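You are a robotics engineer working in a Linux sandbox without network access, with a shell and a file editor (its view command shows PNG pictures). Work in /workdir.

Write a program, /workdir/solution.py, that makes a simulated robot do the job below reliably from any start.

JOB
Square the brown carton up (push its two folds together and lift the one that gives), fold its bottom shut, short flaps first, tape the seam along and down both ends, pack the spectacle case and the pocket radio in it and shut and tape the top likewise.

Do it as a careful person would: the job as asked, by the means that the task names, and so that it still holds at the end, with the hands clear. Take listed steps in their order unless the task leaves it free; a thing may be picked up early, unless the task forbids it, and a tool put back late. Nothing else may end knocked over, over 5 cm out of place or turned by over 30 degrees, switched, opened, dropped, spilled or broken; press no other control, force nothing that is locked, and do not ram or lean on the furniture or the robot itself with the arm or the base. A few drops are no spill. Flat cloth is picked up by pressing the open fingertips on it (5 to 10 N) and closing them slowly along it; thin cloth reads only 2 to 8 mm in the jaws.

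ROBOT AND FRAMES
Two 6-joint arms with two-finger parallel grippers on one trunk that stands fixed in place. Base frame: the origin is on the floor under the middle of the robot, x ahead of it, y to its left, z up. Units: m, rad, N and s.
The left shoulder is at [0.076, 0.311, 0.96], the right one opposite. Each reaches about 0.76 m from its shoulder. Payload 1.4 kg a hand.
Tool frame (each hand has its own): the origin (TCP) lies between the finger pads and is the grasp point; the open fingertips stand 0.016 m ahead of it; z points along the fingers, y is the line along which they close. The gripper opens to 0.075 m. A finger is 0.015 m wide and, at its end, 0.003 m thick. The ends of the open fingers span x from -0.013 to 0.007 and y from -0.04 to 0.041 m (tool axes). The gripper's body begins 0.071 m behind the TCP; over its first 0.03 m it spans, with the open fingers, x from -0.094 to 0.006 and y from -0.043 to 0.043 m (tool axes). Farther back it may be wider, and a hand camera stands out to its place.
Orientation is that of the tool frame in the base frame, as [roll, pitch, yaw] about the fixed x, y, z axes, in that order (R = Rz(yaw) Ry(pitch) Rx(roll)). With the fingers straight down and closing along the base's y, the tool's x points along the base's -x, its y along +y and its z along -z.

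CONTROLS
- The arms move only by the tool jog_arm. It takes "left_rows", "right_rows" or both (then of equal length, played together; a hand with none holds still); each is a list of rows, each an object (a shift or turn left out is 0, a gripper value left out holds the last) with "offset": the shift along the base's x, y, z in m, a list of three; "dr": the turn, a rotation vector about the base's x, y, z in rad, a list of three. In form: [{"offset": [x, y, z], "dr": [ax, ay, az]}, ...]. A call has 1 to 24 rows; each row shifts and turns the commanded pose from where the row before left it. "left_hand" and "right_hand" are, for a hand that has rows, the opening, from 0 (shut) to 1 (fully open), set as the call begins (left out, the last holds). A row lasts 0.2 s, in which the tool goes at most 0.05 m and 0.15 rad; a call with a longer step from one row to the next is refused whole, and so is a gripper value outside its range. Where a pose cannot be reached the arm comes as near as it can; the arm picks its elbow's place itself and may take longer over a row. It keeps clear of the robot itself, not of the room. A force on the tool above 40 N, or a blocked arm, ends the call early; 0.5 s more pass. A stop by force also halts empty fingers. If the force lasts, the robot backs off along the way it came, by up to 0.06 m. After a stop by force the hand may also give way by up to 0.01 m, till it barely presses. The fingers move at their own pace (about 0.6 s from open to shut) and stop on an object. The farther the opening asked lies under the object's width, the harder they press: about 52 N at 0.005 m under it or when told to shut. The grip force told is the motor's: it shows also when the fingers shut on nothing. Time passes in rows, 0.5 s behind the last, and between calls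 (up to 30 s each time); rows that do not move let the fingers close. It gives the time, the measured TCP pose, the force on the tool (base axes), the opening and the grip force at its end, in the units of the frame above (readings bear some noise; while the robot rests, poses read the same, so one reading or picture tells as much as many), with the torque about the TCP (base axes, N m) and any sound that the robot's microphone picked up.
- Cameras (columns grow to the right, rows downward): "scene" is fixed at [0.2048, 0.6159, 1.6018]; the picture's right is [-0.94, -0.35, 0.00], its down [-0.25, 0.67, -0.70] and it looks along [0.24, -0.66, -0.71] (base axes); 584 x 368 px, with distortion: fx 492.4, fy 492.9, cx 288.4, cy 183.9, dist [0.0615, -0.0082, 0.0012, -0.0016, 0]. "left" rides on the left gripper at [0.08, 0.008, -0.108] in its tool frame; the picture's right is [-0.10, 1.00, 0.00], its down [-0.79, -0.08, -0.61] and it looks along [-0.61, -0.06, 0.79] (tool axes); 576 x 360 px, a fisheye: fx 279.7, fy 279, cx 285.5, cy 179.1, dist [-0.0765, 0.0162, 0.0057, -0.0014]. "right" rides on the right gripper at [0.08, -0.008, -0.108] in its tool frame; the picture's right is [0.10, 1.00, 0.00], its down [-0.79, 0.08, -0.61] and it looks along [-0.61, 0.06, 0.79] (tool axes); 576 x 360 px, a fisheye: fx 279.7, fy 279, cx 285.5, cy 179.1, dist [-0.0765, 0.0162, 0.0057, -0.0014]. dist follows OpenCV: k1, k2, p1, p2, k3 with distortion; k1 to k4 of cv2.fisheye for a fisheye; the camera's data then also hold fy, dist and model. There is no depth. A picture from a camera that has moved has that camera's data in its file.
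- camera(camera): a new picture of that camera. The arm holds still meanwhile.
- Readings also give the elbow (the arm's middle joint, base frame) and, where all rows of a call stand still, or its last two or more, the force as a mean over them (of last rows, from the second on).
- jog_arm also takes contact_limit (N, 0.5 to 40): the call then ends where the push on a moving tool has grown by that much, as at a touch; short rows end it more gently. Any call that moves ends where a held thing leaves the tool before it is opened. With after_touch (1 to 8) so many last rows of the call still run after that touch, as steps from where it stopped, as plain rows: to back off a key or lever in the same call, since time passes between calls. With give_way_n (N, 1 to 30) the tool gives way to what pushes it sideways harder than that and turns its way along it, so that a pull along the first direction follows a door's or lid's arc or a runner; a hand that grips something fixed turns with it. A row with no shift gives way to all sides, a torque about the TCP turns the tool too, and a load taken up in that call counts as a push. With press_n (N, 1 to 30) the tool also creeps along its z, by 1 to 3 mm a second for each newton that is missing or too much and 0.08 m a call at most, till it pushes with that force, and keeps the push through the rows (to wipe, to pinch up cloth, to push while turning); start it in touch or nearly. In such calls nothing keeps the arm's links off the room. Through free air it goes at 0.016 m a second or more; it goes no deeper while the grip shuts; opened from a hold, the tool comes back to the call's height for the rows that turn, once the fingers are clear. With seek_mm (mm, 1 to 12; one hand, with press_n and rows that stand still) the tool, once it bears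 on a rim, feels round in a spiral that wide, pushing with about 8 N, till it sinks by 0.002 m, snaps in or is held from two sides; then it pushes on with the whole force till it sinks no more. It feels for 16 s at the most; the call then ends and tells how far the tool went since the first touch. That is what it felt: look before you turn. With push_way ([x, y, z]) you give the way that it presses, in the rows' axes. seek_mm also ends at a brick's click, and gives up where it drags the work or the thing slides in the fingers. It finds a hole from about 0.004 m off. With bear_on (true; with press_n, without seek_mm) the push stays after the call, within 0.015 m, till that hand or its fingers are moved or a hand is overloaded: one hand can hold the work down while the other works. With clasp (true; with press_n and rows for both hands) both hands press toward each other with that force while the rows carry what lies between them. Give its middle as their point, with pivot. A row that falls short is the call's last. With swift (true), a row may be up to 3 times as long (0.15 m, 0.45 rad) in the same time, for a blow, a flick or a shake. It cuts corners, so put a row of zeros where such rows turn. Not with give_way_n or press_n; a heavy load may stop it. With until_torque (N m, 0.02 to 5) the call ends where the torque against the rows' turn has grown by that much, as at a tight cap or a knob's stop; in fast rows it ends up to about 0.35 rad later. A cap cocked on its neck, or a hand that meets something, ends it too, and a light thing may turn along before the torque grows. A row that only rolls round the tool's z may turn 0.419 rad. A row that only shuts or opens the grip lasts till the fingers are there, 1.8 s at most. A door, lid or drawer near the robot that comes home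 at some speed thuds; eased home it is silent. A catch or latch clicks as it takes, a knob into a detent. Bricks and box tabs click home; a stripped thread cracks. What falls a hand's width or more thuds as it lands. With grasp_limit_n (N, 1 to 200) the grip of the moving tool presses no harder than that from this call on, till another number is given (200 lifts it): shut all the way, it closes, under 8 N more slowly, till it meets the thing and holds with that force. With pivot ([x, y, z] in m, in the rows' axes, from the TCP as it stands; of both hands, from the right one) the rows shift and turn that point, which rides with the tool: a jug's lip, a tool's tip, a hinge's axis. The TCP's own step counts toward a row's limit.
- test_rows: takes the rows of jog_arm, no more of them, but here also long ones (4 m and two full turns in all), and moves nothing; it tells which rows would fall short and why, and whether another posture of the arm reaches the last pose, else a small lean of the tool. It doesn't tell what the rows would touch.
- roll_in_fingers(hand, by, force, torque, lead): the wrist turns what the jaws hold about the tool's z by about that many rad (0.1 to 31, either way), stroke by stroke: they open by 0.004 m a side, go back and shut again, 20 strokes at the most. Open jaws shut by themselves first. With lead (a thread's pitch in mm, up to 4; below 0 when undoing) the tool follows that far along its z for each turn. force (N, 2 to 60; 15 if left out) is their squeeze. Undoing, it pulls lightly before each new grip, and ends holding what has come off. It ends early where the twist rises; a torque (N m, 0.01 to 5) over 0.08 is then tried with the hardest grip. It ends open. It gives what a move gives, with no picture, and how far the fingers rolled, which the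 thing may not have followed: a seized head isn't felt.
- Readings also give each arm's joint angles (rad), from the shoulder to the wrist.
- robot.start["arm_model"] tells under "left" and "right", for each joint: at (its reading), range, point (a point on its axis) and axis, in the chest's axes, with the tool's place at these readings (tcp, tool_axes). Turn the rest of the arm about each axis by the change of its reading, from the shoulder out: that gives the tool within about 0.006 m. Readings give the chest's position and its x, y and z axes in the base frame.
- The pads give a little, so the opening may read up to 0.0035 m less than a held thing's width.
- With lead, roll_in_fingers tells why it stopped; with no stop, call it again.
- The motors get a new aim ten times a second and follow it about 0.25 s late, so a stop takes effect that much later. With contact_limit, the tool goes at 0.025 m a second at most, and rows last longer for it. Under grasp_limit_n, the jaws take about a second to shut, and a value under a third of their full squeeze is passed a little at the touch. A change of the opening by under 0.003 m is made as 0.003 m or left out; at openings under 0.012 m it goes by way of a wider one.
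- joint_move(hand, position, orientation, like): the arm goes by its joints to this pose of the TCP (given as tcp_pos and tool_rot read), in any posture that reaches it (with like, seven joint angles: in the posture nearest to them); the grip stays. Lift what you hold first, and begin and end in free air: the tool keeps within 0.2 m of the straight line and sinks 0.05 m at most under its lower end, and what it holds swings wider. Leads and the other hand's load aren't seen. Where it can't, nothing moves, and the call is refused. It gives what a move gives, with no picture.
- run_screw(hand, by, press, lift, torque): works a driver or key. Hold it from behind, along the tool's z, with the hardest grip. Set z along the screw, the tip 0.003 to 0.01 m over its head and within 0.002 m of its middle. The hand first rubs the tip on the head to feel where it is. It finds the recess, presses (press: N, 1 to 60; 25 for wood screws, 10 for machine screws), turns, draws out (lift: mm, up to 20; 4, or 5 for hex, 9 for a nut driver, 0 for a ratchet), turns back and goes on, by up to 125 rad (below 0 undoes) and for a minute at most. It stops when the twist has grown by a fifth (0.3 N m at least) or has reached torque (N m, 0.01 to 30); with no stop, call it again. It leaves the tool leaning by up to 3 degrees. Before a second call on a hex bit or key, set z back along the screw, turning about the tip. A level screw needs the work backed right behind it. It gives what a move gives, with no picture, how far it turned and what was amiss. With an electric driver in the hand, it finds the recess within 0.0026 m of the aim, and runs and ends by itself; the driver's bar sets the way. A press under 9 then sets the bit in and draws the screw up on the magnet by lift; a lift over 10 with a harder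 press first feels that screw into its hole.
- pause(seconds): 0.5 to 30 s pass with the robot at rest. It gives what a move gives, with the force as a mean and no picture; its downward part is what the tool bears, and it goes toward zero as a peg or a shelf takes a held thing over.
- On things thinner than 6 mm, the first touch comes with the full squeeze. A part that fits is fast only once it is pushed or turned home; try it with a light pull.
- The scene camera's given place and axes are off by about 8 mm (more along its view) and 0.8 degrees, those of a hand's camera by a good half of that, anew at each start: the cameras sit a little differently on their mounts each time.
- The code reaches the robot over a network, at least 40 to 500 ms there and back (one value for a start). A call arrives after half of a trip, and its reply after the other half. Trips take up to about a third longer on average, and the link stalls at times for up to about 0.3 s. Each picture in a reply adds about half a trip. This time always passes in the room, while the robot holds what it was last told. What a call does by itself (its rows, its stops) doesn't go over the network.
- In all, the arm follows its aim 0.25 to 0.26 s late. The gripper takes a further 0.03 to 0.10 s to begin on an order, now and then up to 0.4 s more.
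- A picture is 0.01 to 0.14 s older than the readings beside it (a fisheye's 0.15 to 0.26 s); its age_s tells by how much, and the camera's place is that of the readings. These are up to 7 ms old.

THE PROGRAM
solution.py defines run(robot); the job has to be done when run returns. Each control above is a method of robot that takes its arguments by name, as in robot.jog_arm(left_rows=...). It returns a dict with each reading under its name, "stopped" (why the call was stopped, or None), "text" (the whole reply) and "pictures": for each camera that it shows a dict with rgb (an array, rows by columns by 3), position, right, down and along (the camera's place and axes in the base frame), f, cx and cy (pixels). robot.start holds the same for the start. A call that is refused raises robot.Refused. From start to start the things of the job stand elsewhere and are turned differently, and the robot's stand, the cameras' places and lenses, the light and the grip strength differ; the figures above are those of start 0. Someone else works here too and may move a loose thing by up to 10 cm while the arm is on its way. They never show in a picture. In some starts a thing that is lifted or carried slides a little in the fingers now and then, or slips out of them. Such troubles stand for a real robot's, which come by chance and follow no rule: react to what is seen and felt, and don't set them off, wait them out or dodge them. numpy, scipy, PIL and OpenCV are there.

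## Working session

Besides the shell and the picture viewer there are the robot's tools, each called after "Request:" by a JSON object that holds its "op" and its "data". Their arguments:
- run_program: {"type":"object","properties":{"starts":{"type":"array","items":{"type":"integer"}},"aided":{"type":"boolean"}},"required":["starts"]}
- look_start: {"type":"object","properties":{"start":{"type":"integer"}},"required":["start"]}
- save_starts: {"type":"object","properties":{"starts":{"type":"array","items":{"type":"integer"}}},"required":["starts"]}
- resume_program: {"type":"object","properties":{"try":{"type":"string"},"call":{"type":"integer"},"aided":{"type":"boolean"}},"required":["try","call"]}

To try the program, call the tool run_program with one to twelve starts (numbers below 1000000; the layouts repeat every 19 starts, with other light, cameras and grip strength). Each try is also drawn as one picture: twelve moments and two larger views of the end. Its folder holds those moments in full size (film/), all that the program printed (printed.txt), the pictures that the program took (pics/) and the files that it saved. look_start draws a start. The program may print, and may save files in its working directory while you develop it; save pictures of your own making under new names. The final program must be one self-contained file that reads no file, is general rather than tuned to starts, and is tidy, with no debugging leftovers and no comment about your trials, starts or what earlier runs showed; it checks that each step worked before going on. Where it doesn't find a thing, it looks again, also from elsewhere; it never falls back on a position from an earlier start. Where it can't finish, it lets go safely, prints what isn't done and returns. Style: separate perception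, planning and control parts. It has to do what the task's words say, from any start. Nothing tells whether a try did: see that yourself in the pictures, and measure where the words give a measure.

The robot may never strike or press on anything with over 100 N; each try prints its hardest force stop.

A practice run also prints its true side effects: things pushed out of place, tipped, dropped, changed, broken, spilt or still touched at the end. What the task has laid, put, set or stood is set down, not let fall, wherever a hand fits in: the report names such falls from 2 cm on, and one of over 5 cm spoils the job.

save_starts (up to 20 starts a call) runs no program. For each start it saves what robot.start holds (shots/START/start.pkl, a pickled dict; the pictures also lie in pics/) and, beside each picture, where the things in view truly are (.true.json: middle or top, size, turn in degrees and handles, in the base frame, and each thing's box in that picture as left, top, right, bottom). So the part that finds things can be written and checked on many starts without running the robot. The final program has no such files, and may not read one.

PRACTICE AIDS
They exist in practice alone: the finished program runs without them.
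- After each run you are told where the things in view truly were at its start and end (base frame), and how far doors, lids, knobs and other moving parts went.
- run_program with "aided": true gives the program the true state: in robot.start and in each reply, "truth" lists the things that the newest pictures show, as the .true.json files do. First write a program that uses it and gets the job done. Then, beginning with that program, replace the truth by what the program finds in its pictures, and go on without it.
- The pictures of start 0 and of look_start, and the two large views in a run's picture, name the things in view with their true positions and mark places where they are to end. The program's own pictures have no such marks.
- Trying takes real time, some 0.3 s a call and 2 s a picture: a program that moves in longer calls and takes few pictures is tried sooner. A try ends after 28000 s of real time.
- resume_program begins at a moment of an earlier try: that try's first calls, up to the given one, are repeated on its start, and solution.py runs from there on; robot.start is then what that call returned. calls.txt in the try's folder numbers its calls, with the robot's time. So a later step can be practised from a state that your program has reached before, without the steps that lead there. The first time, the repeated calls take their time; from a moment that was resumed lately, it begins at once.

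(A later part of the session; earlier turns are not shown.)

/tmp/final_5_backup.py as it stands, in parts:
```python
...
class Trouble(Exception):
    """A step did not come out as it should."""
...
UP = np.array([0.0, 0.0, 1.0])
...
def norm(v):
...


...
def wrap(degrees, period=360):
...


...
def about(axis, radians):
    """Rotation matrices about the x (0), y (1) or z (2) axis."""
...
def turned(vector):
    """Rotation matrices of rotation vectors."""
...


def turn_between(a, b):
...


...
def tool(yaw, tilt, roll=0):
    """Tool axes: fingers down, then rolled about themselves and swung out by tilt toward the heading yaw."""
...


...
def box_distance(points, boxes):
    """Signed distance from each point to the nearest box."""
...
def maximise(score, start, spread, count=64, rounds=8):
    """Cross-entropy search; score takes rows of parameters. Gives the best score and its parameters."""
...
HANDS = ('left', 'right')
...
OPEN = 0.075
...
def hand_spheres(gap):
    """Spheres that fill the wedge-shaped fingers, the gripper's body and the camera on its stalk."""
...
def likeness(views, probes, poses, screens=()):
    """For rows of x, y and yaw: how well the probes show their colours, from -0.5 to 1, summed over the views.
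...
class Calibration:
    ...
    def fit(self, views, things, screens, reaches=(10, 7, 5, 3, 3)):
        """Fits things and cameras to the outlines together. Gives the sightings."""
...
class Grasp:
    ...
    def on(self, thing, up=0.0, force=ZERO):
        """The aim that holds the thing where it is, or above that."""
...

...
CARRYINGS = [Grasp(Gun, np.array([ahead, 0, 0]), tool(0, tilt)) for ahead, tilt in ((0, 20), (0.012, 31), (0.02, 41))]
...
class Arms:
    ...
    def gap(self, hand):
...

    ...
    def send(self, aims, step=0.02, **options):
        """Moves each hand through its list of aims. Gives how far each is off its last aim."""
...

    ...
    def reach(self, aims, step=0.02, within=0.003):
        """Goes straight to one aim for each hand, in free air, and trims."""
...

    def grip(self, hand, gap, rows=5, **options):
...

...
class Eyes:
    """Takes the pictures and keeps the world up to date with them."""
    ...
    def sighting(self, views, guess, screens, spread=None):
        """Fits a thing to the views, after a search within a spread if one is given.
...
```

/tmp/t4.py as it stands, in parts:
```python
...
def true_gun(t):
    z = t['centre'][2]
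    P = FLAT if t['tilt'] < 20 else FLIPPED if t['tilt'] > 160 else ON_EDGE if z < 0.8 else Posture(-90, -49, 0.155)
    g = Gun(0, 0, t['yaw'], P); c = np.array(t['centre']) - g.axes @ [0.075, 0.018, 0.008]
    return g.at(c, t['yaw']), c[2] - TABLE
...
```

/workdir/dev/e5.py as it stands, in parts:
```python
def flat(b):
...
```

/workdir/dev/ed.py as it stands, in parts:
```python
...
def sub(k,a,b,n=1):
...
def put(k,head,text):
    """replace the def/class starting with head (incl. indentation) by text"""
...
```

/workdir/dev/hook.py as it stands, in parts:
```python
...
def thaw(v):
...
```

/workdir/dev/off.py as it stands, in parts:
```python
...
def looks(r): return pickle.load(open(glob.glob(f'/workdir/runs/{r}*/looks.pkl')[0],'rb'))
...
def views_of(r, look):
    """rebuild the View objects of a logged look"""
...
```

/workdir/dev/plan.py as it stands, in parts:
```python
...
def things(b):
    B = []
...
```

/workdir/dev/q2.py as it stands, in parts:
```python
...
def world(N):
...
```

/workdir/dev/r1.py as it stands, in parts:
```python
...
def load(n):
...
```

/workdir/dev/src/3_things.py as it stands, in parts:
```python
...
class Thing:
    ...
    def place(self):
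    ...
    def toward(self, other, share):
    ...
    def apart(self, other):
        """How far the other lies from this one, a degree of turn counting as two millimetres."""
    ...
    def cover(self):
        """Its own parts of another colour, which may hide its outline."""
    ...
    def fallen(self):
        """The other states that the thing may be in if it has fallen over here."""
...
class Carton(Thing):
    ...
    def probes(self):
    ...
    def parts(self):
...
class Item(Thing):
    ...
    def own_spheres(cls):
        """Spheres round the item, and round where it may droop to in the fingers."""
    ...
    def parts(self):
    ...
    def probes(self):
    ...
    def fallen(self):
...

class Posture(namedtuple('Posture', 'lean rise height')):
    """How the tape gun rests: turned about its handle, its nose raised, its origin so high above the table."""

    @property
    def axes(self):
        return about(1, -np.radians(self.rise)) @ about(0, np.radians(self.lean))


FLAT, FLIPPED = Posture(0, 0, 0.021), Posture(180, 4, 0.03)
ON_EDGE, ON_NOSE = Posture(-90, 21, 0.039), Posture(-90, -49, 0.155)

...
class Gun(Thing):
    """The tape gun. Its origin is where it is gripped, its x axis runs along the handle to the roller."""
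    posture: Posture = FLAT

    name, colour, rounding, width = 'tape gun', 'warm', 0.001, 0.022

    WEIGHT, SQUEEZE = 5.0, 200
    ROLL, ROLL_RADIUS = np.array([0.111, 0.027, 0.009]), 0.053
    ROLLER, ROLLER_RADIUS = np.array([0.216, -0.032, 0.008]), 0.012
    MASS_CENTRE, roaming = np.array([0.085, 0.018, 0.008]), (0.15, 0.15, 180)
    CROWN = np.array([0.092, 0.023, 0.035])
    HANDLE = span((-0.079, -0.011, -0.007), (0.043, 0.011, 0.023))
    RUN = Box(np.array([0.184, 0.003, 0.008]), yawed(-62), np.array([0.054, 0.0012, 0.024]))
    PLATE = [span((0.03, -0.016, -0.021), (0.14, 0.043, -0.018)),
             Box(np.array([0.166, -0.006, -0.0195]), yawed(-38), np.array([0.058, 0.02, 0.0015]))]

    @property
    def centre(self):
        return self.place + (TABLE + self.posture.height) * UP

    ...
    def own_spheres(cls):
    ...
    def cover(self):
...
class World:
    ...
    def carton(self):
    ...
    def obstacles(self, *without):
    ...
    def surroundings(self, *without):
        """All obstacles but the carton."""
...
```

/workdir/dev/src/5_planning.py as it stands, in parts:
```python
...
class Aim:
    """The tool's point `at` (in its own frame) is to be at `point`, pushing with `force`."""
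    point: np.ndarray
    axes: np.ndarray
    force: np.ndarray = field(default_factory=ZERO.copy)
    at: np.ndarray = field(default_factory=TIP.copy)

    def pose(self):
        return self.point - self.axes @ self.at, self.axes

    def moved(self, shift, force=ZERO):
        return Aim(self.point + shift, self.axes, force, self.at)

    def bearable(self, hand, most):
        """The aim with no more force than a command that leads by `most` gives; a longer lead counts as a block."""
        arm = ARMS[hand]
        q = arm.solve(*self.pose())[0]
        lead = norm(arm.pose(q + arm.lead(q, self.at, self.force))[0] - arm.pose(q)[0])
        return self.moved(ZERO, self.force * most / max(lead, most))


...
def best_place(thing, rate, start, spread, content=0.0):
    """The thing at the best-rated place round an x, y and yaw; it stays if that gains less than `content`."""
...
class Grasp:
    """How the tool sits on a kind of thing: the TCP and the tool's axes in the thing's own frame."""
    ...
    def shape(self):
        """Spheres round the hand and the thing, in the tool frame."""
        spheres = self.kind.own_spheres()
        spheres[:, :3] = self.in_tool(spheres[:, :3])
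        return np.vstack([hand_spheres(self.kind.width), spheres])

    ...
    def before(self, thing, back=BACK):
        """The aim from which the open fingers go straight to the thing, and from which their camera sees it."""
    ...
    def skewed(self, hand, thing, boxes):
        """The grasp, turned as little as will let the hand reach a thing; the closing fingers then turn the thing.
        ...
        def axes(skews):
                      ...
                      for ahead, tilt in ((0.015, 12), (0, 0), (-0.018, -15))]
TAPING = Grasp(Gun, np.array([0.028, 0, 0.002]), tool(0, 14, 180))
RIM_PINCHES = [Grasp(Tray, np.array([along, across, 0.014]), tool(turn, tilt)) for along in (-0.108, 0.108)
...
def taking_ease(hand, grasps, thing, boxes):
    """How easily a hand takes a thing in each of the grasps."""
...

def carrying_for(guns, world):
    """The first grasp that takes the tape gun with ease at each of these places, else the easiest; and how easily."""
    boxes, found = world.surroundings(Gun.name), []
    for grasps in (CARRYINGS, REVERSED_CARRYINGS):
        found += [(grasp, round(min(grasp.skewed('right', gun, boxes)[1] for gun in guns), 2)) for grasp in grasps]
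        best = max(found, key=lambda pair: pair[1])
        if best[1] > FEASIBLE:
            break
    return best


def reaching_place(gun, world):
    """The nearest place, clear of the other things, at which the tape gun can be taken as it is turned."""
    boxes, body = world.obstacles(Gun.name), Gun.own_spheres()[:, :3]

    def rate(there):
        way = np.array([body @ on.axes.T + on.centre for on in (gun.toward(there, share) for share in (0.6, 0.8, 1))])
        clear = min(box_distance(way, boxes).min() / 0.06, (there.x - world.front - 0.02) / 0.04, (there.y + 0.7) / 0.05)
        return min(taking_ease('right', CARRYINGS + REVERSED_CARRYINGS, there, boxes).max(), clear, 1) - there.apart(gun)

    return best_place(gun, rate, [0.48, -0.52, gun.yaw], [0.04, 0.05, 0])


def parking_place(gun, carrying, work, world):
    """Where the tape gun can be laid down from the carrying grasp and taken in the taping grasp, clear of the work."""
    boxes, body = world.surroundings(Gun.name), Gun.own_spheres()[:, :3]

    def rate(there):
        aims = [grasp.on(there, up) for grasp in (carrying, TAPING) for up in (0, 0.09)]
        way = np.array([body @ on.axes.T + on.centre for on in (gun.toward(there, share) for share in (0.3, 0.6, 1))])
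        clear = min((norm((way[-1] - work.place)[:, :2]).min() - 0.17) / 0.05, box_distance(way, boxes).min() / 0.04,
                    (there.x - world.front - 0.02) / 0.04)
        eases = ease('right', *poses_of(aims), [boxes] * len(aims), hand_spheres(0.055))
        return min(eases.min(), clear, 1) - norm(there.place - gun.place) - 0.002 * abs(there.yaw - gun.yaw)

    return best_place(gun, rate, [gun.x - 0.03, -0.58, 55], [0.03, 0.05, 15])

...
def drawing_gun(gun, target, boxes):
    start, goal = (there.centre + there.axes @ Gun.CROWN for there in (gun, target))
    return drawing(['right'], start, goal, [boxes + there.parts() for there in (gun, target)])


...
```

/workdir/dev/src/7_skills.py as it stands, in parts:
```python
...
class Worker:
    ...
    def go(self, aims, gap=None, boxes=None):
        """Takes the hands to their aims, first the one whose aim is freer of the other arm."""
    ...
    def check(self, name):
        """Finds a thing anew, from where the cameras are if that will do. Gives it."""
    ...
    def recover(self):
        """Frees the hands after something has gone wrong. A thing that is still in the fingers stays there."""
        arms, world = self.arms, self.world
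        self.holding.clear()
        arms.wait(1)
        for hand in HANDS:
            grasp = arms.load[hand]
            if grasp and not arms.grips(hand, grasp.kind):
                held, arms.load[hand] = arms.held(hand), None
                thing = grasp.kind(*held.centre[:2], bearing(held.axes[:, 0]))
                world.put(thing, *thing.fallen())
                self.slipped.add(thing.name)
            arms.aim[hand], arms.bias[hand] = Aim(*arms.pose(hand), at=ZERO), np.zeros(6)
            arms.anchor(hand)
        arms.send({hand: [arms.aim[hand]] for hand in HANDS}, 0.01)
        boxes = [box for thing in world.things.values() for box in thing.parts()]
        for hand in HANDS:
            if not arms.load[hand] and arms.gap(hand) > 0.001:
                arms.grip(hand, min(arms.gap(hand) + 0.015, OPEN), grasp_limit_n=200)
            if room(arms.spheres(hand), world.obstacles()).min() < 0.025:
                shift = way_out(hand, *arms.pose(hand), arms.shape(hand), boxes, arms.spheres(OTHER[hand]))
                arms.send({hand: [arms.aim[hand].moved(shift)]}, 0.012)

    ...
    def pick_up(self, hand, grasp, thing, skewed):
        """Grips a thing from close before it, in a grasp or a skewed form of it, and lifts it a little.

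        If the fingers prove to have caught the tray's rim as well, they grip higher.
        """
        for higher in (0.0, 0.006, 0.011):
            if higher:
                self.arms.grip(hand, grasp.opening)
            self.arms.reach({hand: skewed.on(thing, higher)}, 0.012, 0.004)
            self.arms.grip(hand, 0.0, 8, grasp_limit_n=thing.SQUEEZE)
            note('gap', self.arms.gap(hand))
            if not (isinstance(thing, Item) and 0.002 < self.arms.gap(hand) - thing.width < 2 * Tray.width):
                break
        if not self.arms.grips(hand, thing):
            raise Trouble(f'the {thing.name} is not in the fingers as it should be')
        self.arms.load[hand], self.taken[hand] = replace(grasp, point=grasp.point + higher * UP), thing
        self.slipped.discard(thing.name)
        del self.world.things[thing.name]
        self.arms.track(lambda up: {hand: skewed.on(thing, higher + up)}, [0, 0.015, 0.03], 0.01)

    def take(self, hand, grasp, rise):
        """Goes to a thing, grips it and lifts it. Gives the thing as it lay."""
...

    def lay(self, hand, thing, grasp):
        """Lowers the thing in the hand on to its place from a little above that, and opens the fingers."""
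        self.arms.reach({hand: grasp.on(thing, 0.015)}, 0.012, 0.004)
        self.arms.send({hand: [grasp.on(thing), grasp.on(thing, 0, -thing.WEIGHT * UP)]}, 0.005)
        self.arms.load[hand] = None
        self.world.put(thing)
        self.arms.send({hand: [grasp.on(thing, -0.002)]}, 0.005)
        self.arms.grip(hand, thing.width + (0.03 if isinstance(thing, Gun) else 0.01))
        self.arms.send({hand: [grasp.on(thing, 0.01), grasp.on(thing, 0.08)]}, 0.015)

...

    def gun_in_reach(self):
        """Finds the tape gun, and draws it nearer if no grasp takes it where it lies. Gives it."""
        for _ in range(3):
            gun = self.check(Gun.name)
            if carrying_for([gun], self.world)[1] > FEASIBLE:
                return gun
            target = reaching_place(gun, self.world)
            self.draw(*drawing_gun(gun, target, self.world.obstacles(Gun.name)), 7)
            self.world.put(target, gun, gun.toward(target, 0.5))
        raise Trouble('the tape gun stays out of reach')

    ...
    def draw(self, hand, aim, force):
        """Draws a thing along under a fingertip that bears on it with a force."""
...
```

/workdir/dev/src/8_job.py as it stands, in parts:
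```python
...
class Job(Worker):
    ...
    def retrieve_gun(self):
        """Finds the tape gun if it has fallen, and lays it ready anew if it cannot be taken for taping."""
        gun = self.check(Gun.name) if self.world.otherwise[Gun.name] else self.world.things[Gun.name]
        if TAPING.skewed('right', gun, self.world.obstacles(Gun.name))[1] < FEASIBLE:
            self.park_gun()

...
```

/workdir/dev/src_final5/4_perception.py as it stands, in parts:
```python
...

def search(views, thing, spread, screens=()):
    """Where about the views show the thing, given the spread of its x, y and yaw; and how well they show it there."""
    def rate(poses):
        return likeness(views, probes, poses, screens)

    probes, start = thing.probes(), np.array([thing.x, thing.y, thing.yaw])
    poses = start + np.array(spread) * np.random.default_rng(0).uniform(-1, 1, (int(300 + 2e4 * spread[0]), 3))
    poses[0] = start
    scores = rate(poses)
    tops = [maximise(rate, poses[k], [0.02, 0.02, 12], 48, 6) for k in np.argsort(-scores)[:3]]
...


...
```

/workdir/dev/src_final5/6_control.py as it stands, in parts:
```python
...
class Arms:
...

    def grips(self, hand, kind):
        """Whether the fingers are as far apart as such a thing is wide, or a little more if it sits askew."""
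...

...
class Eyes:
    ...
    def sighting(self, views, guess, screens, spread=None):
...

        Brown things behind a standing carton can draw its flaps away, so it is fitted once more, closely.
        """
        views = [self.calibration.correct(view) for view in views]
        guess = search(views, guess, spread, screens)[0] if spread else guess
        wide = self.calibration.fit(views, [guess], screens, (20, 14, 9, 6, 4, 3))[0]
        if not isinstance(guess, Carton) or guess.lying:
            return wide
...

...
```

```bash
cd /workdir/dev; grep -n "def best_place" -A16 src/5_planning.py; grep -n "^def tool" -A6 src/*; grep -n "def hand_spheres" -A16 src/*; cat > /tmp/e.py <<'E'
from ed import *
sub(3, "roaming = np.array([0.085, 0.018, 0.008]), (0.15, 0.15, 180)", "roaming = np.array([0.085, 0.018, 0.008]), (0.28, 0.28, 180)")
sub(6, '''        Brown things behind a standing carton can draw its flaps away, so it is fitted once more, closely.
''', '''        Brown things behind a standing carton can draw its flaps away, so it is fitted once more, closely. The tape
        gun's outline fits many a brown corner, so its red has to show as well.
''')
sub(6, '''        wide = self.calibration.fit(views, [guess], screens, (20, 14, 9, 6, 4, 3))[0]
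''', '''        wide = self.calibration.fit(views, [guess], screens + guess.cover(), (20, 14, 9, 6, 4, 3))[0]
        if isinstance(guess, Gun) and not shows_red(views, wide.thing):
            return wide._replace(agreement=0.0)
''')
before(4, 'def search', '''
def shows_red(views, gun):
    pose = np.array([[gun.x, gun.y, gun.yaw]])
    return any(likeness([view], gun.probes()[:1], pose)[0] > 0.3 for view in views)
''')
E
PYTHONPATH=. python /tmp/e.py; cat > /tmp/t8.py <<'E'
exec(open('/tmp/t4.py').read().split("if __name__")[0])
import glob
class A: pass
def eyes_for(l, cal):
    a = A(); a.calibration = cal; a.load = dict.fromkeys(HANDS); return Eyes(a, thaw(l['world']))
note = lambda *a: None
runs = sys.argv[1:]
for r in runs:
  for d in sorted(glob.glob('/workdir/runs/%s_*' % r)):
    r = d.split('/')[-1]
    try: L = looks(r)
    except Exception: continue
    for l in L:
        if l['name'] not in ('tape gun', 'seek'): continue
        try: views, cal = views_of(r, l)
        except Exception as e: print('skip', e); continue
        e = eyes_for(l, cal); g = e.world.things['tape gun']; t = l.get('truth', {}).get('red tape gun')
        ok = Eyes.__dict__.get('locate_orig', None)
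        scr = e.world.surroundings('tape gun') + e.world.carton.parts()
        S = [e.sighting(views, g, scr)]
        if S[0].worth <= 0.78: S += [e.sighting(views, s, scr, g.roaming) for s in dict.fromkeys([g, *g.fallen()])]
        b = max(S, key=lambda s: s.worth + 0.06 * (s.thing.axes[2] @ g.axes[2] > 0.7)); th = b.thing
        print(r, l['call'], l['by'][0], len(S), 'worth %.2f' % b.worth, tuple(th.posture[:2]), th.place[:2].round(3), round(wrap(th.yaw)), 'red %.2f' % max(likeness([v], th.probes()[:1], np.array([[th.x, th.y, th.yaw]]))[0] for v in views), '| truth', t and (true_gun(t)[0].place[:2].round(3), t['yaw'], t['tilt']), '2nd %.2f' % max([0] + [s.worth for s in S if s.thing.posture != th.posture]))
E
python /tmp/t8.py 146 147 148 149 150 151 2>&1 | sed 's/np.float64//g; s/array//g'; ls ../runs | grep -E '^(12[0-9]|13[0-7])' | tr '\n' ' '
```

```text
177:def best_place(thing, rate, start, spread, content=0.0):
178-    """The thing at the best-rated place round an x, y and yaw; it stays if that gains less than `content`."""
179-    score, best = maximise(lambda rows: np.array([rate(thing.at(row, row[2])) for row in rows]), start, spread, 40, 6)
180-    note('place', rate.__qualname__.split('.')[0], score, best, rate(thing))
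181-    return thing if rate(thing) > score - content else thing.at(best, best[2])
182-
183-
184-class Squaring:
185-    """The aims that raise the walls of a lying carton.
186-
187-    The left fingertips stand on the table just off its left fold; the right ones push it up to them by its other fold.
188-    """
189-    TIP_CORNERS = lattice((-0.013, 0.007), (-0.003, 0.003), 0.016)
190-    PRISING_ATTITUDES = ((30, 28, 15), (50, 25, 10), (65, 22, 0))
191-
192-    def __init__(self, carton, prising_attitude=PRISING_ATTITUDES[0]):
193-        self.carton, self.along, self.prising_attitude = carton, carton.along, np.array(prising_attitude)
src/1_geometry.py:96:def tool(yaw, tilt, roll=0):
src/1_geometry.py-97-    """Tool axes: fingers down, then rolled about themselves and swung out by tilt toward the heading yaw."""
src/1_geometry.py-98-    return yawed(yaw) @ about(1, -np.radians(tilt)) @ yawed(roll) @ np.diag([-1.0, 1.0, -1.0])
src/1_geometry.py-99-
src/1_geometry.py-100-
src/1_geometry.py-101-def span(low, high):
src/1_geometry.py-102-    return Box(np.add(low, high) / 2, np.eye(3), np.subtract(high, low) / 2)
src/2_robot.py:85:def hand_spheres(gap):
src/2_robot.py-86-    """Spheres that fill the wedge-shaped fingers, the gripper's body and the camera on its stalk."""
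src/2_robot.py-87-    fingers = ((0.0, (-0.022, 0.003), 0.002, 0.003), (-0.02, (-0.043, -0.02, 0.002), 0.005, 0.005),
src/2_robot.py-88-               (-0.04, (-0.065, -0.035, 0.0), 0.009, 0.008), (-0.058, (-0.083, -0.045, -0.007), 0.015, 0.014))
src/2_robot.py-89-    spheres = [(x, side * (gap / 2 + y), z, r) for z, xs, y, r in fingers for x in xs for side in (-1, 1)]
src/2_robot.py-90-    spheres += [(x, y, -0.085, 0.016) for x in (-0.08, -0.045, -0.008) for y in (-0.033, 0, 0.033)]
src/2_robot.py-91-    spheres += [(-0.044, 0, z, 0.034) for z in (-0.12, -0.15, -0.18)]
src/2_robot.py-92-    return np.array(spheres + [(0.09, 0, -0.118, 0.018), (0.06, 0, -0.12, 0.008), (0.03, 0, -0.12, 0.008)])
src/2_robot.py-93-
src/2_robot.py-94-
src/2_robot.py-95-def tip_toward(axes, way):
src/2_robot.py-96-    """The point of the shut fingertips that first meets a surface lying in that direction."""
src/2_robot.py-97-    return TIP + np.array([0.005, 0.002, 0]) * np.clip(way @ axes / 0.25, -1, 1)
src/2_robot.py-98-
src/2_robot.py-99-
src/2_robot.py-100-def camera_mount(hand):
src/2_robot.py-101-    """The hand camera's place and its axes (right, down, along) in the tool frame."""
146_start1065 264 approach 5 worth 0.76 (0, 0) [ 0.454 -0.603] 40 red 1.00 | truth (([ 0.447, -0.596]), 39.0, 0) 2nd 0.50
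146_start1065 284 check 5 worth 0.60 (-90, 21) [ 0.659 -0.467] 55 red 0.72 | truth (([ 0.665, -0.458]), 58.0, 90) 2nd 0.49
146_start1065 288 check 5 worth 0.00 (0, 0) [ 0.35  -0.112] 26 red 0.00 | truth (([ 0.665, -0.458]), 58.0, 90) 2nd 0.00
146_start1065 294 approach 5 worth 0.26 (180, 4) [0.533 0.151] -88 red 0.48 | truth None 2nd 0.22
146_start1065 299 inspect 5 worth 0.20 (-90, 21) [0.522 0.164] -88 red 0.73 | truth None 2nd 0.19
146_start1065 305 approach 5 worth 0.00 (0, 0) [ 0.402 -0.132] 23 red -0.05 | truth None 2nd 0.00
146_start1065 323 check 5 worth 0.43 (0, 0) [ 0.677 -0.47 ] 37 red 0.55 | truth None 2nd 0.13
146_start1065 328 inspect 5 worth 0.44 (0, 0) [ 0.676 -0.464] 38 red 0.50 | truth None 2nd 0.47
146_start1065 333 inspect 5 worth 0.12 (180, 4) [0.612 0.238] 6 red 1.00 | truth (([ 0.665, -0.458]), 58.0, 90) 2nd 0.00
146_start1065 338 inspect 5 worth 0.38 (-90, 21) [0.527 0.172] -111 red 0.68 | truth None 2nd 0.20
146_start1065 348 check 5 worth 0.39 (-90, 21) [0.527 0.171] -110 red 0.88 | truth None 2nd 0.21
146_start1065 353 inspect 5 worth 0.47 (0, 0) [ 0.679 -0.464] 39 red 0.51 | truth None 2nd 0.17
146_start1065 358 inspect 5 worth 0.32 (-90, 21) [0.563 0.17 ] -57 red 0.55 | truth (([ 0.665, -0.458]), 58.0, 90) 2nd 0.12
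146_start1065 363 inspect 5 worth 0.20 (180, 4) [0.613 0.237] 4 red 1.00 | truth None 2nd 0.00
147_start1034 242 approach 5 worth 0.71 (0, 0) [ 0.442 -0.493] 49 red 0.63 | truth (([ 0.441, -0.49 ]), 49.0, 0) 2nd 0.26
147_start1034 270 check 5 worth 0.56 (-90, -49) [ 0.714 -0.327] 91 red 1.00 | truth (([ 0.712, -0.332]), 88.0, 90) 2nd 0.00
147_start1034 275 inspect 5 worth 0.54 (-90, -49) [ 0.713 -0.325] 91 red 1.00 | truth (([ 0.712, -0.332]), 88.0, 90) 2nd 0.00
147_start1034 280 inspect 5 worth 0.55 (-90, -49) [ 0.715 -0.326] 90 red 1.00 | truth (([ 0.712, -0.332]), 88.0, 90) 2nd 0.22
147_start1034 285 inspect 5 worth 0.54 (-90, -49) [ 0.714 -0.326] 91 red 1.00 | truth (([ 0.712, -0.332]), 88.0, 90) 2nd 0.00
147_start1034 304 check 5 worth 0.55 (-90, -49) [ 0.713 -0.328] 91 red 1.00 | truth (([ 0.712, -0.332]), 88.0, 90) 2nd 0.00
147_start1034 309 inspect 5 worth 0.54 (-90, -49) [ 0.712 -0.326] 90 red 1.00 | truth (([ 0.712, -0.332]), 88.0, 90) 2nd 0.00
147_start1034 314 inspect 5 worth 0.54 (-90, -49) [ 0.714 -0.326] 90 red 1.00 | truth (([ 0.712, -0.332]), 88.0, 90) 2nd 0.23
147_start1034 319 inspect 5 worth 0.55 (-90, -49) [ 0.712 -0.326] 91 red 1.00 | truth (([ 0.712, -0.332]), 88.0, 90) 2nd 0.00
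147_start1034 338 check 5 worth 0.57 (-90, -49) [ 0.713 -0.328] 91 red 1.00 | truth (([ 0.712, -0.332]), 88.0, 90) 2nd 0.00
147_start1034 343 inspect 5 worth 0.55 (-90, -49) [ 0.712 -0.326] 90 red 1.00 | truth (([ 0.712, -0.332]), 88.0, 90) 2nd 0.00
147_start1034 348 inspect 5 worth 0.53 (-90, -49) [ 0.714 -0.326] 90 red 1.00 | truth (([ 0.712, -0.332]), 88.0, 90) 2nd 0.26
147_start1034 353 inspect 5 worth 0.55 (-90, -49) [ 0.711 -0.326] 90 red 1.00 | truth (([ 0.712, -0.332]), 88.0, 90) 2nd 0.00
147_start1034 372 check 5 worth 0.56 (-90, -49) [ 0.713 -0.329] 91 red 1.00 | truth (([ 0.712, -0.332]), 88.0, 90) 2nd 0.00
147_start1034 377 inspect 5 worth 0.54 (-90, -49) [ 0.711 -0.325] 90 red 1.00 | truth (([ 0.712, -0.332]), 88.0, 90) 2nd 0.00
147_start1034 382 inspect 5 worth 0.54 (-90, -49) [ 0.713 -0.327] 90 red 1.00 | truth (([ 0.712, -0.332]), 88.0, 90) 2nd 0.21
147_start1034 387 inspect 5 worth 0.55 (-90, -49) [ 0.711 -0.326] 91 red 1.00 | truth (([ 0.712, -0.332]), 88.0, 90) 2nd 0.00
147_start1034 406 check 5 worth 0.55 (-90, -49) [ 0.711 -0.328] 91 red 1.00 | truth (([ 0.712, -0.332]), 88.0, 90) 2nd 0.00
147_start1034 411 inspect 5 worth 0.54 (-90, -49) [ 0.71  -0.325] 90 red 1.00 | truth (([ 0.712, -0.332]), 88.0, 90) 2nd 0.00
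147_start1034 416 inspect 5 worth 0.53 (-90, -49) [ 0.713 -0.327] 90 red 1.00 | truth (([ 0.712, -0.332]), 88.0, 90) 2nd 0.20
147_start1034 421 inspect 5 worth 0.55 (-90, -49) [ 0.71  -0.326] 91 red 1.00 | truth (([ 0.712, -0.332]), 88.0, 90) 2nd 0.00
148_start1065 264 approach 5 worth 0.65 (0, 0) [ 0.457 -0.6  ] 40 red 1.00 | truth (([ 0.447, -0.596]), 39.0, 0) 2nd 0.49
148_start1065 295 approach 5 worth 0.63 (0, 0) [ 0.805 -0.377] 105 red 0.95 | truth (([ 0.796, -0.375]), 104.0, 0) 2nd 0.00
148_start1065 301 inspect 5 worth 0.73 (0, 0) [ 0.809 -0.381] 107 red 0.94 | truth (([ 0.796, -0.375]), 104.0, 0) 2nd 0.00
148_start1065 321 check 1 worth 0.84 (0, 0) [ 0.81  -0.385] 105 red 1.00 | truth (([ 0.796, -0.375]), 104.0, 0) 2nd 0.00
148_start1065 347 check 1 worth 0.89 (0, 0) [ 0.811 -0.384] 105 red 0.95 | truth (([ 0.796, -0.375]), 104.0, 0) 2nd 0.00
148_start1065 373 check 1 worth 0.89 (0, 0) [ 0.811 -0.384] 105 red 0.95 | truth (([ 0.798, -0.375]), 105.0, 0) 2nd 0.00
148_start1065 399 check 1 worth 0.86 (0, 0) [ 0.812 -0.384] 105 red 0.95 | truth (([ 0.798, -0.375]), 105.0, 0) 2nd 0.00
149_start1044 236 approach 5 worth 0.66 (0, 0) [ 0.418 -0.638] 33 red 0.63 | truth (([ 0.43 , -0.628]), 33.0, 0) 2nd 0.47
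149_start1044 265 check 5 worth 0.85 (0, 0) [ 0.805 -0.443] 108 red 0.91 | truth (([ 0.815, -0.432]), 108.0, 0) 2nd 0.50
149_start1044 282 check 1 worth 0.81 (0, 0) [ 0.516 -0.518] 61 red 1.00 | truth (([ 0.526, -0.509]), 61.0, 0) 2nd 0.00
149_start1044 287 approach 1 worth 0.80 (0, 0) [ 0.513 -0.516] 61 red 1.00 | truth (([ 0.526, -0.509]), 61.0, 0) 2nd 0.00
149_start1044 304 check 5 worth 0.77 (0, 0) [ 0.501 -0.502] 58 red 1.00 | truth (([ 0.515, -0.495]), 58.0, 0) 2nd 0.47
149_start1044 310 approach 1 worth 0.78 (0, 0) [ 0.499 -0.502] 58 red 1.00 | truth (([ 0.515, -0.495]), 58.0, 0) 2nd 0.00
149_start1044 658 approach 5 worth 0.75 (0, 0) [ 0.514 -0.506] 57 red 1.00 | truth (([ 0.524, -0.496]), 58.0, 0) 2nd 0.45
149_start1044 733 check 5 worth 0.75 (0, 0) [ 0.506 -0.512] 55 red 0.91 | truth (([ 0.515, -0.505]), 55.0, 0) 2nd 0.54
149_start1044 738 approach 1 worth 0.85 (0, 0) [ 0.504 -0.512] 55 red 1.00 | truth (([ 0.515, -0.505]), 55.0, 0) 2nd 0.00
149_start1044 755 check 1 worth 0.79 (0, 0) [ 0.435 -0.642] 25 red 0.93 | truth (([ 0.449, -0.634]), 25.0, 0) 2nd 0.00
150_start1044 236 approach 5 worth 0.64 (0, 0) [ 0.418 -0.638] 33 red 0.64 | truth (([ 0.43 , -0.628]), 33.0, 0) 2nd 0.48
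150_start1044 254  5 worth 0.74 (180, 4) [ 0.644 -0.512] 176 red 0.87 | truth (([ 0.654, -0.501]), 177.0, 176) 2nd 0.31
150_start1044 259  5 worth 0.67 (180, 4) [ 0.642 -0.512] 177 red 0.86 | truth (([ 0.654, -0.501]), 177.0, 176) 2nd 0.33
150_start1044 264  5 worth 0.70 (180, 4) [ 0.641 -0.512] 176 red 1.00 | truth (([ 0.654, -0.501]), 177.0, 176) 2nd 0.26
150_start1044 269  5 worth 0.72 (180, 4) [ 0.642 -0.51 ] 176 red 0.90 | truth (([ 0.654, -0.501]), 177.0, 176) 2nd 0.28
150_start1044 274  5 worth 0.73 (180, 4) [ 0.642 -0.512] 176 red 0.73 | truth (([ 0.654, -0.501]), 177.0, 176) 2nd 0.29
151_start1034 242 approach 5 worth 0.70 (0, 0) [ 0.442 -0.493] 49 red 0.62 | truth (([ 0.441, -0.49 ]), 49.0, 0) 2nd 0.28
151_start1034 259  5 worth 0.69 (-90, 21) [ 0.763 -0.38 ] 135 red 1.00 | truth (([ 0.761, -0.381]), 136.0, 90) 2nd 0.46
151_start1034 264  5 worth 0.39 (0, 0) [ 0.755 -0.382] 125 red 0.85 | truth (([ 0.761, -0.381]), 136.0, 90) 2nd 0.39
151_start1034 269  5 worth 0.71 (-90, 21) [ 0.761 -0.38 ] 135 red 1.00 | truth (([ 0.761, -0.381]), 136.0, 90) 2nd 0.33
151_start1034 274  5 worth 0.75 (-90, 21) [ 0.763 -0.378] 136 red 1.00 | truth (([ 0.761, -0.381]), 136.0, 90) 2nd 0.39
151_start1034 279  5 worth 0.75 (-90, 21) [ 0.762 -0.378] 136 red 1.00 | truth (([ 0.761, -0.381]), 136.0, 90) 2nd 0.18
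120_start1007 121_start1007 122_start1012 122_start1013 122_start1014 122_start1015 122_start1016 122_start1017 122_start1018 122_start1019 122_start1020 122_start1021 122_start1022 122_start1026 123_start1012 124_start1012 125_start1012 126_start1012 127_start1023 127_start1024 127_start1025 127_start1027 127_start1028 127_start1029 127_start1030 127_start1031 127_start1032 127_start1033 127_start1034 127_start1035 128_start1034 129_start1034 130_start1036 130_start1037 130_start1038 130_start1039 130_start1040 130_start1041 130_start1042 130_start1043 130_start1044 130_start1045 130_start1050 130_start1053 131_start1040 131_start1044 132_start1044 133_start1040 134_start1040 135_start1044 136_start1044 137_start1034 
```

```bash
cd /workdir/dev; cat > /tmp/t9.py <<'E'
exec(open('/tmp/t4.py').read().split("if __name__")[0])
note = lambda *a: None
EDGE = [Grasp(Gun, np.array([-0.002, 0, 0.008]), about(0, np.pi / 2) @ tool(0, tilt, roll)) for tilt, roll in ((-20, 0), (0, 0), (20, 0), (40, 0), (-40, 180), (-20, 180), (0, 180), (20, 180), (40, 180))]
BACK = [Grasp(Gun, np.array([0.005, 0, 0.008]), about(0, np.pi) @ tool(0, tilt, roll)) for tilt, roll in ((-20, 0), (0, 0), (20, 0), (40, 0), (-40, 180), (-20, 180), (0, 180), (20, 180), (40, 180))]
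for r, c in (('150', 264), ('151', 274), ('146', 284), ('147', 280)):
    l = [l for l in looks(r) if l['call'] == c][0]; w = thaw(l['world']); g = true_gun(l['truth']['red tape gun'])[0]; boxes = w.obstacles('tape gun'); print(r, g, w.things['leaflet'] if 'leaflet' in w.things else w.things.keys())
    G, P = (BACK, Posture(-92, 8, 0.066)) if g.posture == FLIPPED else (EDGE, Posture(-25, 0, 0.049))
    for gr in G:
        sk, e = gr.skewed('right', g, boxes)
        def rate(th): return min(taking_ease('right', [gr], th, boxes)[0], box_distance(Gun.own_spheres()[:, :3] @ th.axes.T + th.centre, boxes).min() / 0.08, (th.x - w.front - 0.04) / 0.04, 1)
        best = max((maximise(lambda rows: np.array([rate(Gun(*row, P)) for row in rows]), [0.5, -0.52, y], [0.05, 0.06, 25], 30, 5) for y in (-150, -90, 90, 150)), key=lambda b: b[0])
        print('   take %.2f skew %.0f' % (e, np.degrees(norm(turn_between(sk.axes, gr.axes)))), 'lay %.2f' % best[0], best[1].round(2))
E
time python /tmp/t9.py 2>&1 | sed 's/np.float64//g; s/array//g'; sed -n 1,84p src/2_robot.py
```

```text
150 Gun(x=(0.654330009041911), y=(-0.5009201729359375), yaw=177.0, posture=Posture(lean=180, rise=4, height=0.03)) Leaflet(x=(0.770088696810991), y=(-0.2719811107765798), yaw=(-75.74983112399295))
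   take -1.17 skew 29 lay 0.80 [  0.62  -0.59 -96.72]
   take -2.13 skew 24 lay 0.67 [   0.54   -0.73 -180.58]
   take -4.92 skew 30 lay 0.51 [   0.62   -0.65 -147.78]
   take -7.34 skew 40 lay 0.36 [   0.63   -0.67 -132.57]
   take 0.38 skew 9 lay 0.45 [  0.61  -0.55 162.36]
   take -1.58 skew 29 lay 0.21 [   0.53   -0.64 -170.51]
   take -4.09 skew 30 lay -0.01 [  0.51  -0.57 -67.15]
   take -6.46 skew 40 lay -0.17 [   0.53   -0.56 -141.37]
   take -8.81 skew 39 lay -0.25 [   0.54   -0.56 -125.75]
151 Gun(x=(0.760564573710341), y=(-0.3813652202549186), yaw=136.0, posture=Posture(lean=-90, rise=21, height=0.039)) Leaflet(x=(0.7376360791462253), y=(-0.13092859750155772), yaw=(-88.418014826145))
   take -1.19 skew 43 lay 0.69 [   0.48   -0.5  -125.16]
   take -1.85 skew 53 lay 1.00 [   0.57   -0.6  -112.15]
   take -4.25 skew 53 lay 1.00 [   0.57   -0.6  -112.15]
   take -7.02 skew 53 lay 1.00 [   0.57   -0.6  -112.15]
   take -0.35 skew 45 lay 1.00 [   0.57   -0.46 -167.59]
   take -0.69 skew 61 lay 1.00 [   0.5    -0.52 -150.  ]
   take -3.73 skew 53 lay 1.00 [   0.5    -0.52 -150.  ]
   take -6.49 skew 53 lay 0.69 [   0.54   -0.51 -102.65]
   take -9.64 skew 48 lay -0.05 [  0.45  -0.53 -93.98]
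146 Gun(x=(0.6652619063731969), y=(-0.4580888754933916), yaw=58.0, posture=Posture(lean=-90, rise=21, height=0.039)) Leaflet(x=(0.7713043150735076), y=(-0.25046594602276095), yaw=(-87.85144054171263))
   take -0.16 skew 36 lay 0.69 [   0.48   -0.5  -125.16]
   take 0.07 skew 24 lay 1.00 [   0.57   -0.6  -112.15]
   take 0.19 skew 18 lay 1.00 [   0.57   -0.6  -112.15]
   take 0.18 skew 18 lay 1.00 [   0.57   -0.6  -112.15]
   take -0.75 skew 34 lay 1.00 [   0.57   -0.46 -167.59]
   take -0.13 skew 25 lay 1.00 [   0.5    -0.52 -150.  ]
   take 0.15 skew 20 lay 1.00 [   0.5    -0.52 -150.  ]
   take 0.13 skew 21 lay 0.69 [   0.54   -0.51 -102.65]
   take -0.67 skew 22 lay -0.05 [  0.45  -0.53 -93.98]
147 Gun(x=(0.7117520185933491), y=(-0.3318771521726473), yaw=88.0, posture=Posture(lean=-90, rise=-49, height=0.155)) Leaflet(x=(0.7376360791462253), y=(-0.13092859750155772), yaw=(-88.418014826145))
   take -1.46 skew 39 lay 0.69 [   0.48   -0.5  -125.16]
   take -0.67 skew 40 lay 1.00 [   0.57   -0.6  -112.15]
   take -0.82 skew 42 lay 1.00 [   0.57   -0.6  -112.15]
   take -1.13 skew 45 lay 1.00 [   0.57   -0.6  -112.15]
   take -0.81 skew 45 lay 1.00 [   0.57   -0.46 -167.59]
   take -0.25 skew 40 lay 1.00 [   0.5    -0.52 -150.  ]
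   take -0.51 skew 41 lay 1.00 [   0.5    -0.52 -150.  ]
   take -0.72 skew 52 lay 0.69 [   0.54   -0.51 -102.65]
   take -1.80 skew 51 lay -0.05 [  0.45  -0.53 -93.98]
# ======================================================================================================================
# The robot's model
# ======================================================================================================================
HANDS = ('left', 'right')
OTHER = {'left': 'right', 'right': 'left'}
SIDES = {'left': -1, 'right': 1}
OPEN = 0.075
TIP = np.array([-0.003, 0.0, 0.016])
TRUNK, MAST = span((-0.3, -0.39, 0), (0.163, 0.39, 0.893)), span((-0.08, -0.05, 0), (0.03, 0.05, 1.7))
BODY = [TRUNK, MAST] + [span((0.0, y - 0.06, 0), (0.12, y + 0.06, 1.03)) for y in (-0.3, 0.3)]


class Arm:
    """Joints: a yaw, three pitches, the wrist's yaw and its roll. At zero the upper arm stands, the rest is level."""
    LOW = np.array([-2.58, -1.536, -1.25, -1.536, -1.5, -2.06])
    HIGH = np.array([2.58, 2.06, 1.483, 1.536, 1.5, 2.06])
    STIFFNESS = np.array([80.0, 80.0, 80.0, 10.0, 10.0, 10.0])
    SHOULDER, UPPER, FORE, WRIST = 0.02, 0.264, np.array([0.245, 0.0, 0.06]), 0.074
    FLANGE = np.array([[0.0, 0.0, 1.0], [0.0, 1.0, 0.0], [-1.0, 0.0, 0.0]])
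    TCP = np.array([0.044, 0.0, 0.1663])
    LINK_RADII = np.array([0.036, 0.04, 0.04, 0.045, 0.05])

    def __init__(self, base):
        self.base = np.array(base)

    def chain(self, q):
        """The TCP, the tool's axes, and a point and the direction of each joint's axis."""
        plane = about(2, q[..., 0])
        upper, fore, link = (plane @ about(1, q[..., 1:k].sum(-1)) for k in (2, 3, 4))
        shoulder = self.base + self.SHOULDER * plane[..., 0]
        elbow = shoulder + self.UPPER * upper[..., 2]
        wrist = elbow + fore @ self.FORE
        flange = wrist + self.WRIST * link[..., 0]
        axes = link @ about(2, q[..., 4]) @ about(0, q[..., 5]) @ self.FLANGE
        points = np.stack([0 * shoulder + self.base, shoulder, elbow, wrist, flange, flange], -2)
        ways = np.stack([plane[..., 2], plane[..., 1], plane[..., 1], plane[..., 1], link[..., 2], axes[..., 2]], -2)
        return flange + axes @ self.TCP, axes, points, ways

    def pose(self, q):
        return self.chain(q)[:2]

    def solve(self, tcp, axes):
        """The joint angles for a pose, and by how much they stay within their ranges."""
        flange = tcp - axes @ self.TCP - self.base
        yaw = np.arctan2(flange[..., 1], flange[..., 0])
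        m = about(2, -yaw) @ axes @ self.FLANGE.T
        pitch = np.arctan2(-m[..., 2, 0], m[..., 0, 0])
        out = norm(flange[..., :2]) - self.SHOULDER - self.WRIST * np.cos(pitch)
        up = flange[..., 2] + self.WRIST * np.sin(pitch)
        a, b, c = self.UPPER, norm(self.FORE), np.hypot(out, up)
        bend = np.arccos(np.clip((c * c - a * a - b * b) / (2 * a * b), -1, 1))
        shoulder = np.arctan2(out, up) - np.arctan2(b * np.sin(bend), a + b * np.cos(bend))
        elbow = bend - np.pi / 2 + np.arctan2(self.FORE[2], self.FORE[0])
        q = np.stack([yaw, shoulder, elbow, wrap(pitch - shoulder - elbow, 2 * np.pi),
                      np.arcsin(np.clip(m[..., 1, 0], -1, 1)), np.arctan2(-m[..., 1, 2], m[..., 1, 1])], -1)
        return q, np.minimum(np.minimum(q - self.LOW, self.HIGH - q).min(-1), 10 * (a + b - c))

    def lead(self, q, at, force):
        """How far the joints' aims must lie ahead of q for the tool's point `at` to push with a force."""
        tcp, axes, points, ways = self.chain(q)
        return np.cross(ways, (tcp + axes @ at)[..., None, :] - points) @ force / self.STIFFNESS

    def spheres(self, q, hand):
        """Spheres round the hand (given in its own frame) and the links, in the base frame."""
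        tcp, axes, points, ways = self.chain(q)
        elbow, wrist = points[..., 2, :], points[..., 3, :]
        motor = points[..., 4, :] + 0.055 * ways[..., 4, :]
        links = np.stack([motor] + [wrist + (elbow - wrist) * t for t in np.linspace(0, 1, 4)], -2)
        centres = np.concatenate([tcp[..., None, :] + hand[:, :3] @ np.swapaxes(axes, -1, -2), links], -2)
        radii = np.broadcast_to(np.r_[hand[:, 3], self.LINK_RADII][:, None], centres.shape[:-1] + (1,))
        return np.concatenate([centres, radii], -1)


ARMS = {'left': Arm((0.06, 0.3, 0.96)), 'right': Arm((0.06, -0.3, 0.96))}


def read_pose(reading, hand):
    return np.array(reading[hand + '_tcp_pos']), Rotation.from_euler('xyz', reading[hand + '_tool_rot']).as_matrix()


def read_joints(reading, hand):
    return ARMS[hand].solve(*read_pose(reading, hand))[0]


real	0m33.671s
user	0m33.765s
sys	0m0.037s
```

```bash
cd /workdir/dev; (python /tmp/t8.py 127 130 2>&1 | sed 's/np.float64//g; s/array//g' > /tmp/t8.out) & sleep 3; cat > /tmp/e.py <<'E'
from ed import *
put(3, 'class Posture', '''
class Posture(namedtuple('Posture', 'lean rise height crown')):
    """How the tape gun rests: turned about its handle, its nose raised, its origin so high above the table.

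    `crown` is a spot on it where a fingertip can bear from above.
    """

    @property
    def axes(self):
        return about(1, -np.radians(self.rise)) @ about(0, np.radians(self.lean))
''')
sub(3, '''FLAT, FLIPPED = Posture(0, 0, 0.021), Posture(180, 4, 0.03)
ON_EDGE, ON_NOSE = Posture(-90, 21, 0.039), Posture(-90, -49, 0.155)''',
'''FLAT, FLIPPED = Posture(0, 0, 0.021, (0.092, 0.023, 0.035)), Posture(180, 4, 0.03, (0.085, 0.018, -0.021))
ON_EDGE, ON_NOSE = Posture(-90, 21, 0.039, (-0.01, -0.011, 0.008)), Posture(-90, -49, 0.155, (0.035, -0.011, 0.008))''')
sub(3, '''    CROWN = np.array([0.092, 0.023, 0.035])
''', '')
sub(5, 'there.axes @ Gun.CROWN', 'there.axes @ gun.posture.crown')
sub(5, '''    axes: np.ndarray

    BACK = 0.1

    @property
    def opening(self):
        return min(self.kind.width + 0.035, OPEN)
''', '''    axes: np.ndarray
    wider: float = 0.0

    BACK = 0.1

    @property
    def width(self):
        return self.kind.width + self.wider

    @property
    def opening(self):
        return min(self.width + 0.035, OPEN)
''')
sub(5, 'hand_spheres(self.kind.width), spheres', 'hand_spheres(self.width), spheres')
sub(5, '''TAPING = Grasp(''', '''BACK_GRASPS = [Grasp(Gun, np.array([0.005, 0, 0.008]), about(0, np.pi) @ tool(0, tilt, roll))
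               for tilt, roll in ((20, 0), (0, 0), (35, 0), (-20, 0), (-40, 0), (-20, 180), (-40, 180))]
EDGE_GRASPS = [Grasp(Gun, np.array([-0.002, 0, 0.008]), about(0, np.pi / 2) @ tool(0, tilt, roll), 0.008)
               for tilt, roll in ((0, 0), (20, 0), (-20, 0), (40, 0), (0, 180), (-20, 180), (-40, 180))]
GUN_GRASPS = {FLAT: [CARRYINGS, REVERSED_CARRYINGS], FLIPPED: [BACK_GRASPS], ON_EDGE: [EDGE_GRASPS],
              ON_NOSE: [EDGE_GRASPS]}
TAPING = Grasp(''')
sub(5, 'for grasps in (CARRYINGS, REVERSED_CARRYINGS):', 'for grasps in GUN_GRASPS[guns[0].posture]:')
put(5, 'def reaching_place', '''
def reaching_place(gun, world):
    """The nearest place, clear of the other things, at which the tape gun can be taken as it is turned."""
    boxes, body, grasps = world.obstacles(Gun.name), Gun.own_spheres()[:, :3], sum(GUN_GRASPS[gun.posture], [])

    def rate(there):
        way = np.array([body @ on.axes.T + on.centre for on in (gun.toward(there, share) for share in (0.6, 0.8, 1))])
        clear = min(box_distance(way, boxes).min() / 0.06, (there.x - world.front - 0.02) / 0.04, (there.y + 0.7) / 0.05)
        return min(taking_ease('right', grasps, there, boxes).max(), clear, 1) - there.apart(gun)

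    return best_place(gun, rate, [0.48, -0.52, gun.yaw], [0.04, 0.05, 0])


def righting_place(gun, grasp, world):
    """Where and how to let go of a tumbled tape gun so that it settles a quarter turn nearer to lying flat."""
    boxes, body = world.obstacles(Gun.name), Gun.own_spheres()[:, :3]
    turning = ON_EDGE._replace(rise=12, height=0.057) if gun.posture == FLIPPED else FLAT._replace(lean=-25, height=0.049)

    def rate(there):
        clear = min(box_distance(body @ there.axes.T + there.centre, boxes).min() / 0.1, (there.x - world.front) / 0.12)
        return min(taking_ease('right', [grasp], there, boxes)[0], clear, 1) - 2 * np.hypot(there.x - 0.52, there.y + 0.52)

    places = [best_place(replace(gun, posture=turning), rate, [0.54, -0.56, yaw], [0.04, 0.05, 25]) for yaw in (-170, -110)]
    return max(places, key=rate)
''')
put(6, '    def grips', '''
    def grips(self, hand, grasp):
        """Whether the fingers are as far apart as in such a grasp, or a little more if the thing sits askew."""
        return -0.006 < self.gap(hand) - grasp.width < 0.2 * grasp.width + 0.002
''')
sub(7, 'arms.grips(hand, grasp.kind)', 'arms.grips(hand, grasp)')
sub(7, 'self.arms.grips(hand, thing)', 'self.arms.grips(hand, grasp)')
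put(7, '    def lay(', '''
    def lay(self, hand, thing, grasp, away=UP):
        """Lowers the thing in the hand on to its place from a little above that, opens the fingers and moves away."""
        self.arms.reach({hand: grasp.on(thing, 0.015)}, 0.012, 0.004)
        self.arms.send({hand: [grasp.on(thing), grasp.on(thing, 0, -thing.WEIGHT * UP)]}, 0.005)
        self.arms.load[hand] = None
        self.world.put(thing)
        self.arms.send({hand: [grasp.on(thing, -0.002)]}, 0.005)
        self.arms.grip(hand, grasp.width + (0.03 if isinstance(thing, Gun) else 0.01))
        self.arms.send({hand: [grasp.on(thing).moved(far * away) for far in (0.01, 0.08)]}, 0.015)
''')
put(7, '    def gun_in_reach', '''
    def draw_gun(self, gun):
        """Draws the tape gun to where it can be taken."""
        target = reaching_place(gun, self.world)
        self.draw(*drawing_gun(gun, target, self.world.obstacles(Gun.name)), 7)
        self.world.put(target, gun, gun.toward(target, 0.5))

    def right_gun(self, grasp):
        """Gives the tumbled tape gun a quarter turn about its handle, toward lying flat."""
        target = righting_place(self.take('right', grasp, 0.05), grasp, self.world)
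        self.go({'right': grasp.on(target, 0.05)})
        self.lay('right', target, grasp, -grasp.on(target).axes[:, 2])
        self.world.put(*target.fallen())

    def gun_in_reach(self):
        """Finds the tape gun and, if it has fallen badly, sees to it that it lies flat within reach. Gives it."""
        for _ in range(6):
            gun = self.check(Gun.name)
            grasp, easy = carrying_for([gun], self.world)
            note('gun', gun, easy)
            if easy < FEASIBLE:
                self.draw_gun(gun)
            elif gun.posture != FLAT:
                self.right_gun(grasp)
            else:
                return gun
        raise Trouble('the tape gun cannot be taken')
''')
sub(8, "        if TAPING.skewed('right', gun,", "        if gun.posture != FLAT or TAPING.skewed('right', gun,")
E
PYTHONPATH=. python /tmp/e.py; grep -n "grips(" src/*; grep -n "Posture" hook.py; sed -i 's/Posture(-90, -49, 0.155)/ON_NOSE/' /tmp/t4.py; wait; cut -c1-170 /tmp/t8.out | awk '{print}' | sort -k6 -n | head -30; wc -l /tmp/t8.out;  grep -v "(0, 0)" /tmp/t8.out | head; awk '{print $6-$NF}' /tmp/t8.out | sort -n | head -8
```

```text
src/6_control.py:31:    def grips(self, hand, grasp):
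src/7_skills.py:99:            if grasp and not arms.grips(hand, grasp):
src/7_skills.py:346:        if not self.arms.grips(hand, grasp):
11:    if isinstance(v, (Stroke, Box, Posture)): return ('@s', tuple(v), type(v).__name__)
0 /tmp/t8.out
```

```bash
cd /workdir/dev; cat > /tmp/e.py <<'E'
from ed import *
sub(5, '''GUN_GRASPS = {FLAT: [CARRYINGS, REVERSED_CARRYINGS], FLIPPED: [BACK_GRASPS], ON_EDGE: [EDGE_GRASPS],
              ON_NOSE: [EDGE_GRASPS]}
''', '')
sub(5, 'GUN_GRASPS[guns[0].posture]', 'grasps_for(guns[0])')
sub(5, 'GUN_GRASPS[gun.posture]', 'grasps_for(gun)')
before(5, 'def carrying_for', '''
def grasps_for(gun):
    """The sets of grasps that suit the side that the tape gun has up, the better set first."""
    return ([CARRYINGS, REVERSED_CARRYINGS], [EDGE_GRASPS], [BACK_GRASPS])[round(abs(gun.posture.lean) / 90)]
''')
E
PYTHONPATH=. python /tmp/e.py; python /tmp/t8.py 127 130 2>&1 | sed 's/np.float64//g; s/array//g' > /tmp/t8.out; sort -k6 -n /tmp/t8.out | cut -c1-170 | head -20; wc -l /tmp/t8.out;  grep -v "(0, 0)" /tmp/t8.out | head; awk '{print $6-$NF}' /tmp/t8.out | sort -n | head -8
```

```text
0 /tmp/t8.out
```

```bash
cd /workdir; ls runs/127_start1023 runs/130_start1036 | head -30; for d in runs/1[0-3]*; do [ -f $d/looks.pkl ] && echo -n "$d "; done
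```

```text
runs/127_start1023:
calls.txt
film
film.png
pics
printed.txt
solution.py

runs/130_start1036:
calls.txt
film
film.png
pics
printed.txt
solution.py
runs/100_start44 runs/100_start46 runs/100_start49 runs/100_start50 runs/100_start51 runs/100_start52 runs/100_start55 runs/100_start56 runs/101_start46 runs/103_start39 runs/103_start40 runs/103_start41 runs/103_start47 runs/103_start54 runs/103_start75 runs/104_start57 runs/104_start58 runs/104_start59 runs/104_start60 runs/104_start61 runs/104_start62 runs/104_start63 runs/104_start65 runs/106_start65 runs/107_start65 runs/108_start65 runs/109_start66 runs/109_start68 runs/109_start69 runs/109_start70 runs/109_start71 runs/109_start72 runs/109_start73 runs/109_start74 runs/111_start1007 runs/111_start1010 runs/115_start1007 runs/115_start1010 runs/116_start1007 runs/118_start1007 runs/120_start1007 runs/121_start1007 runs/123_start1012 runs/124_start1012 runs/125_start1012 runs/126_start1012 runs/128_start1034 runs/129_start1034 runs/131_start1040 runs/131_start1044 runs/132_start1044 runs/133_start1040 runs/134_start1040 runs/135_start1044 runs/136_start1044 runs/137_start1034 
```

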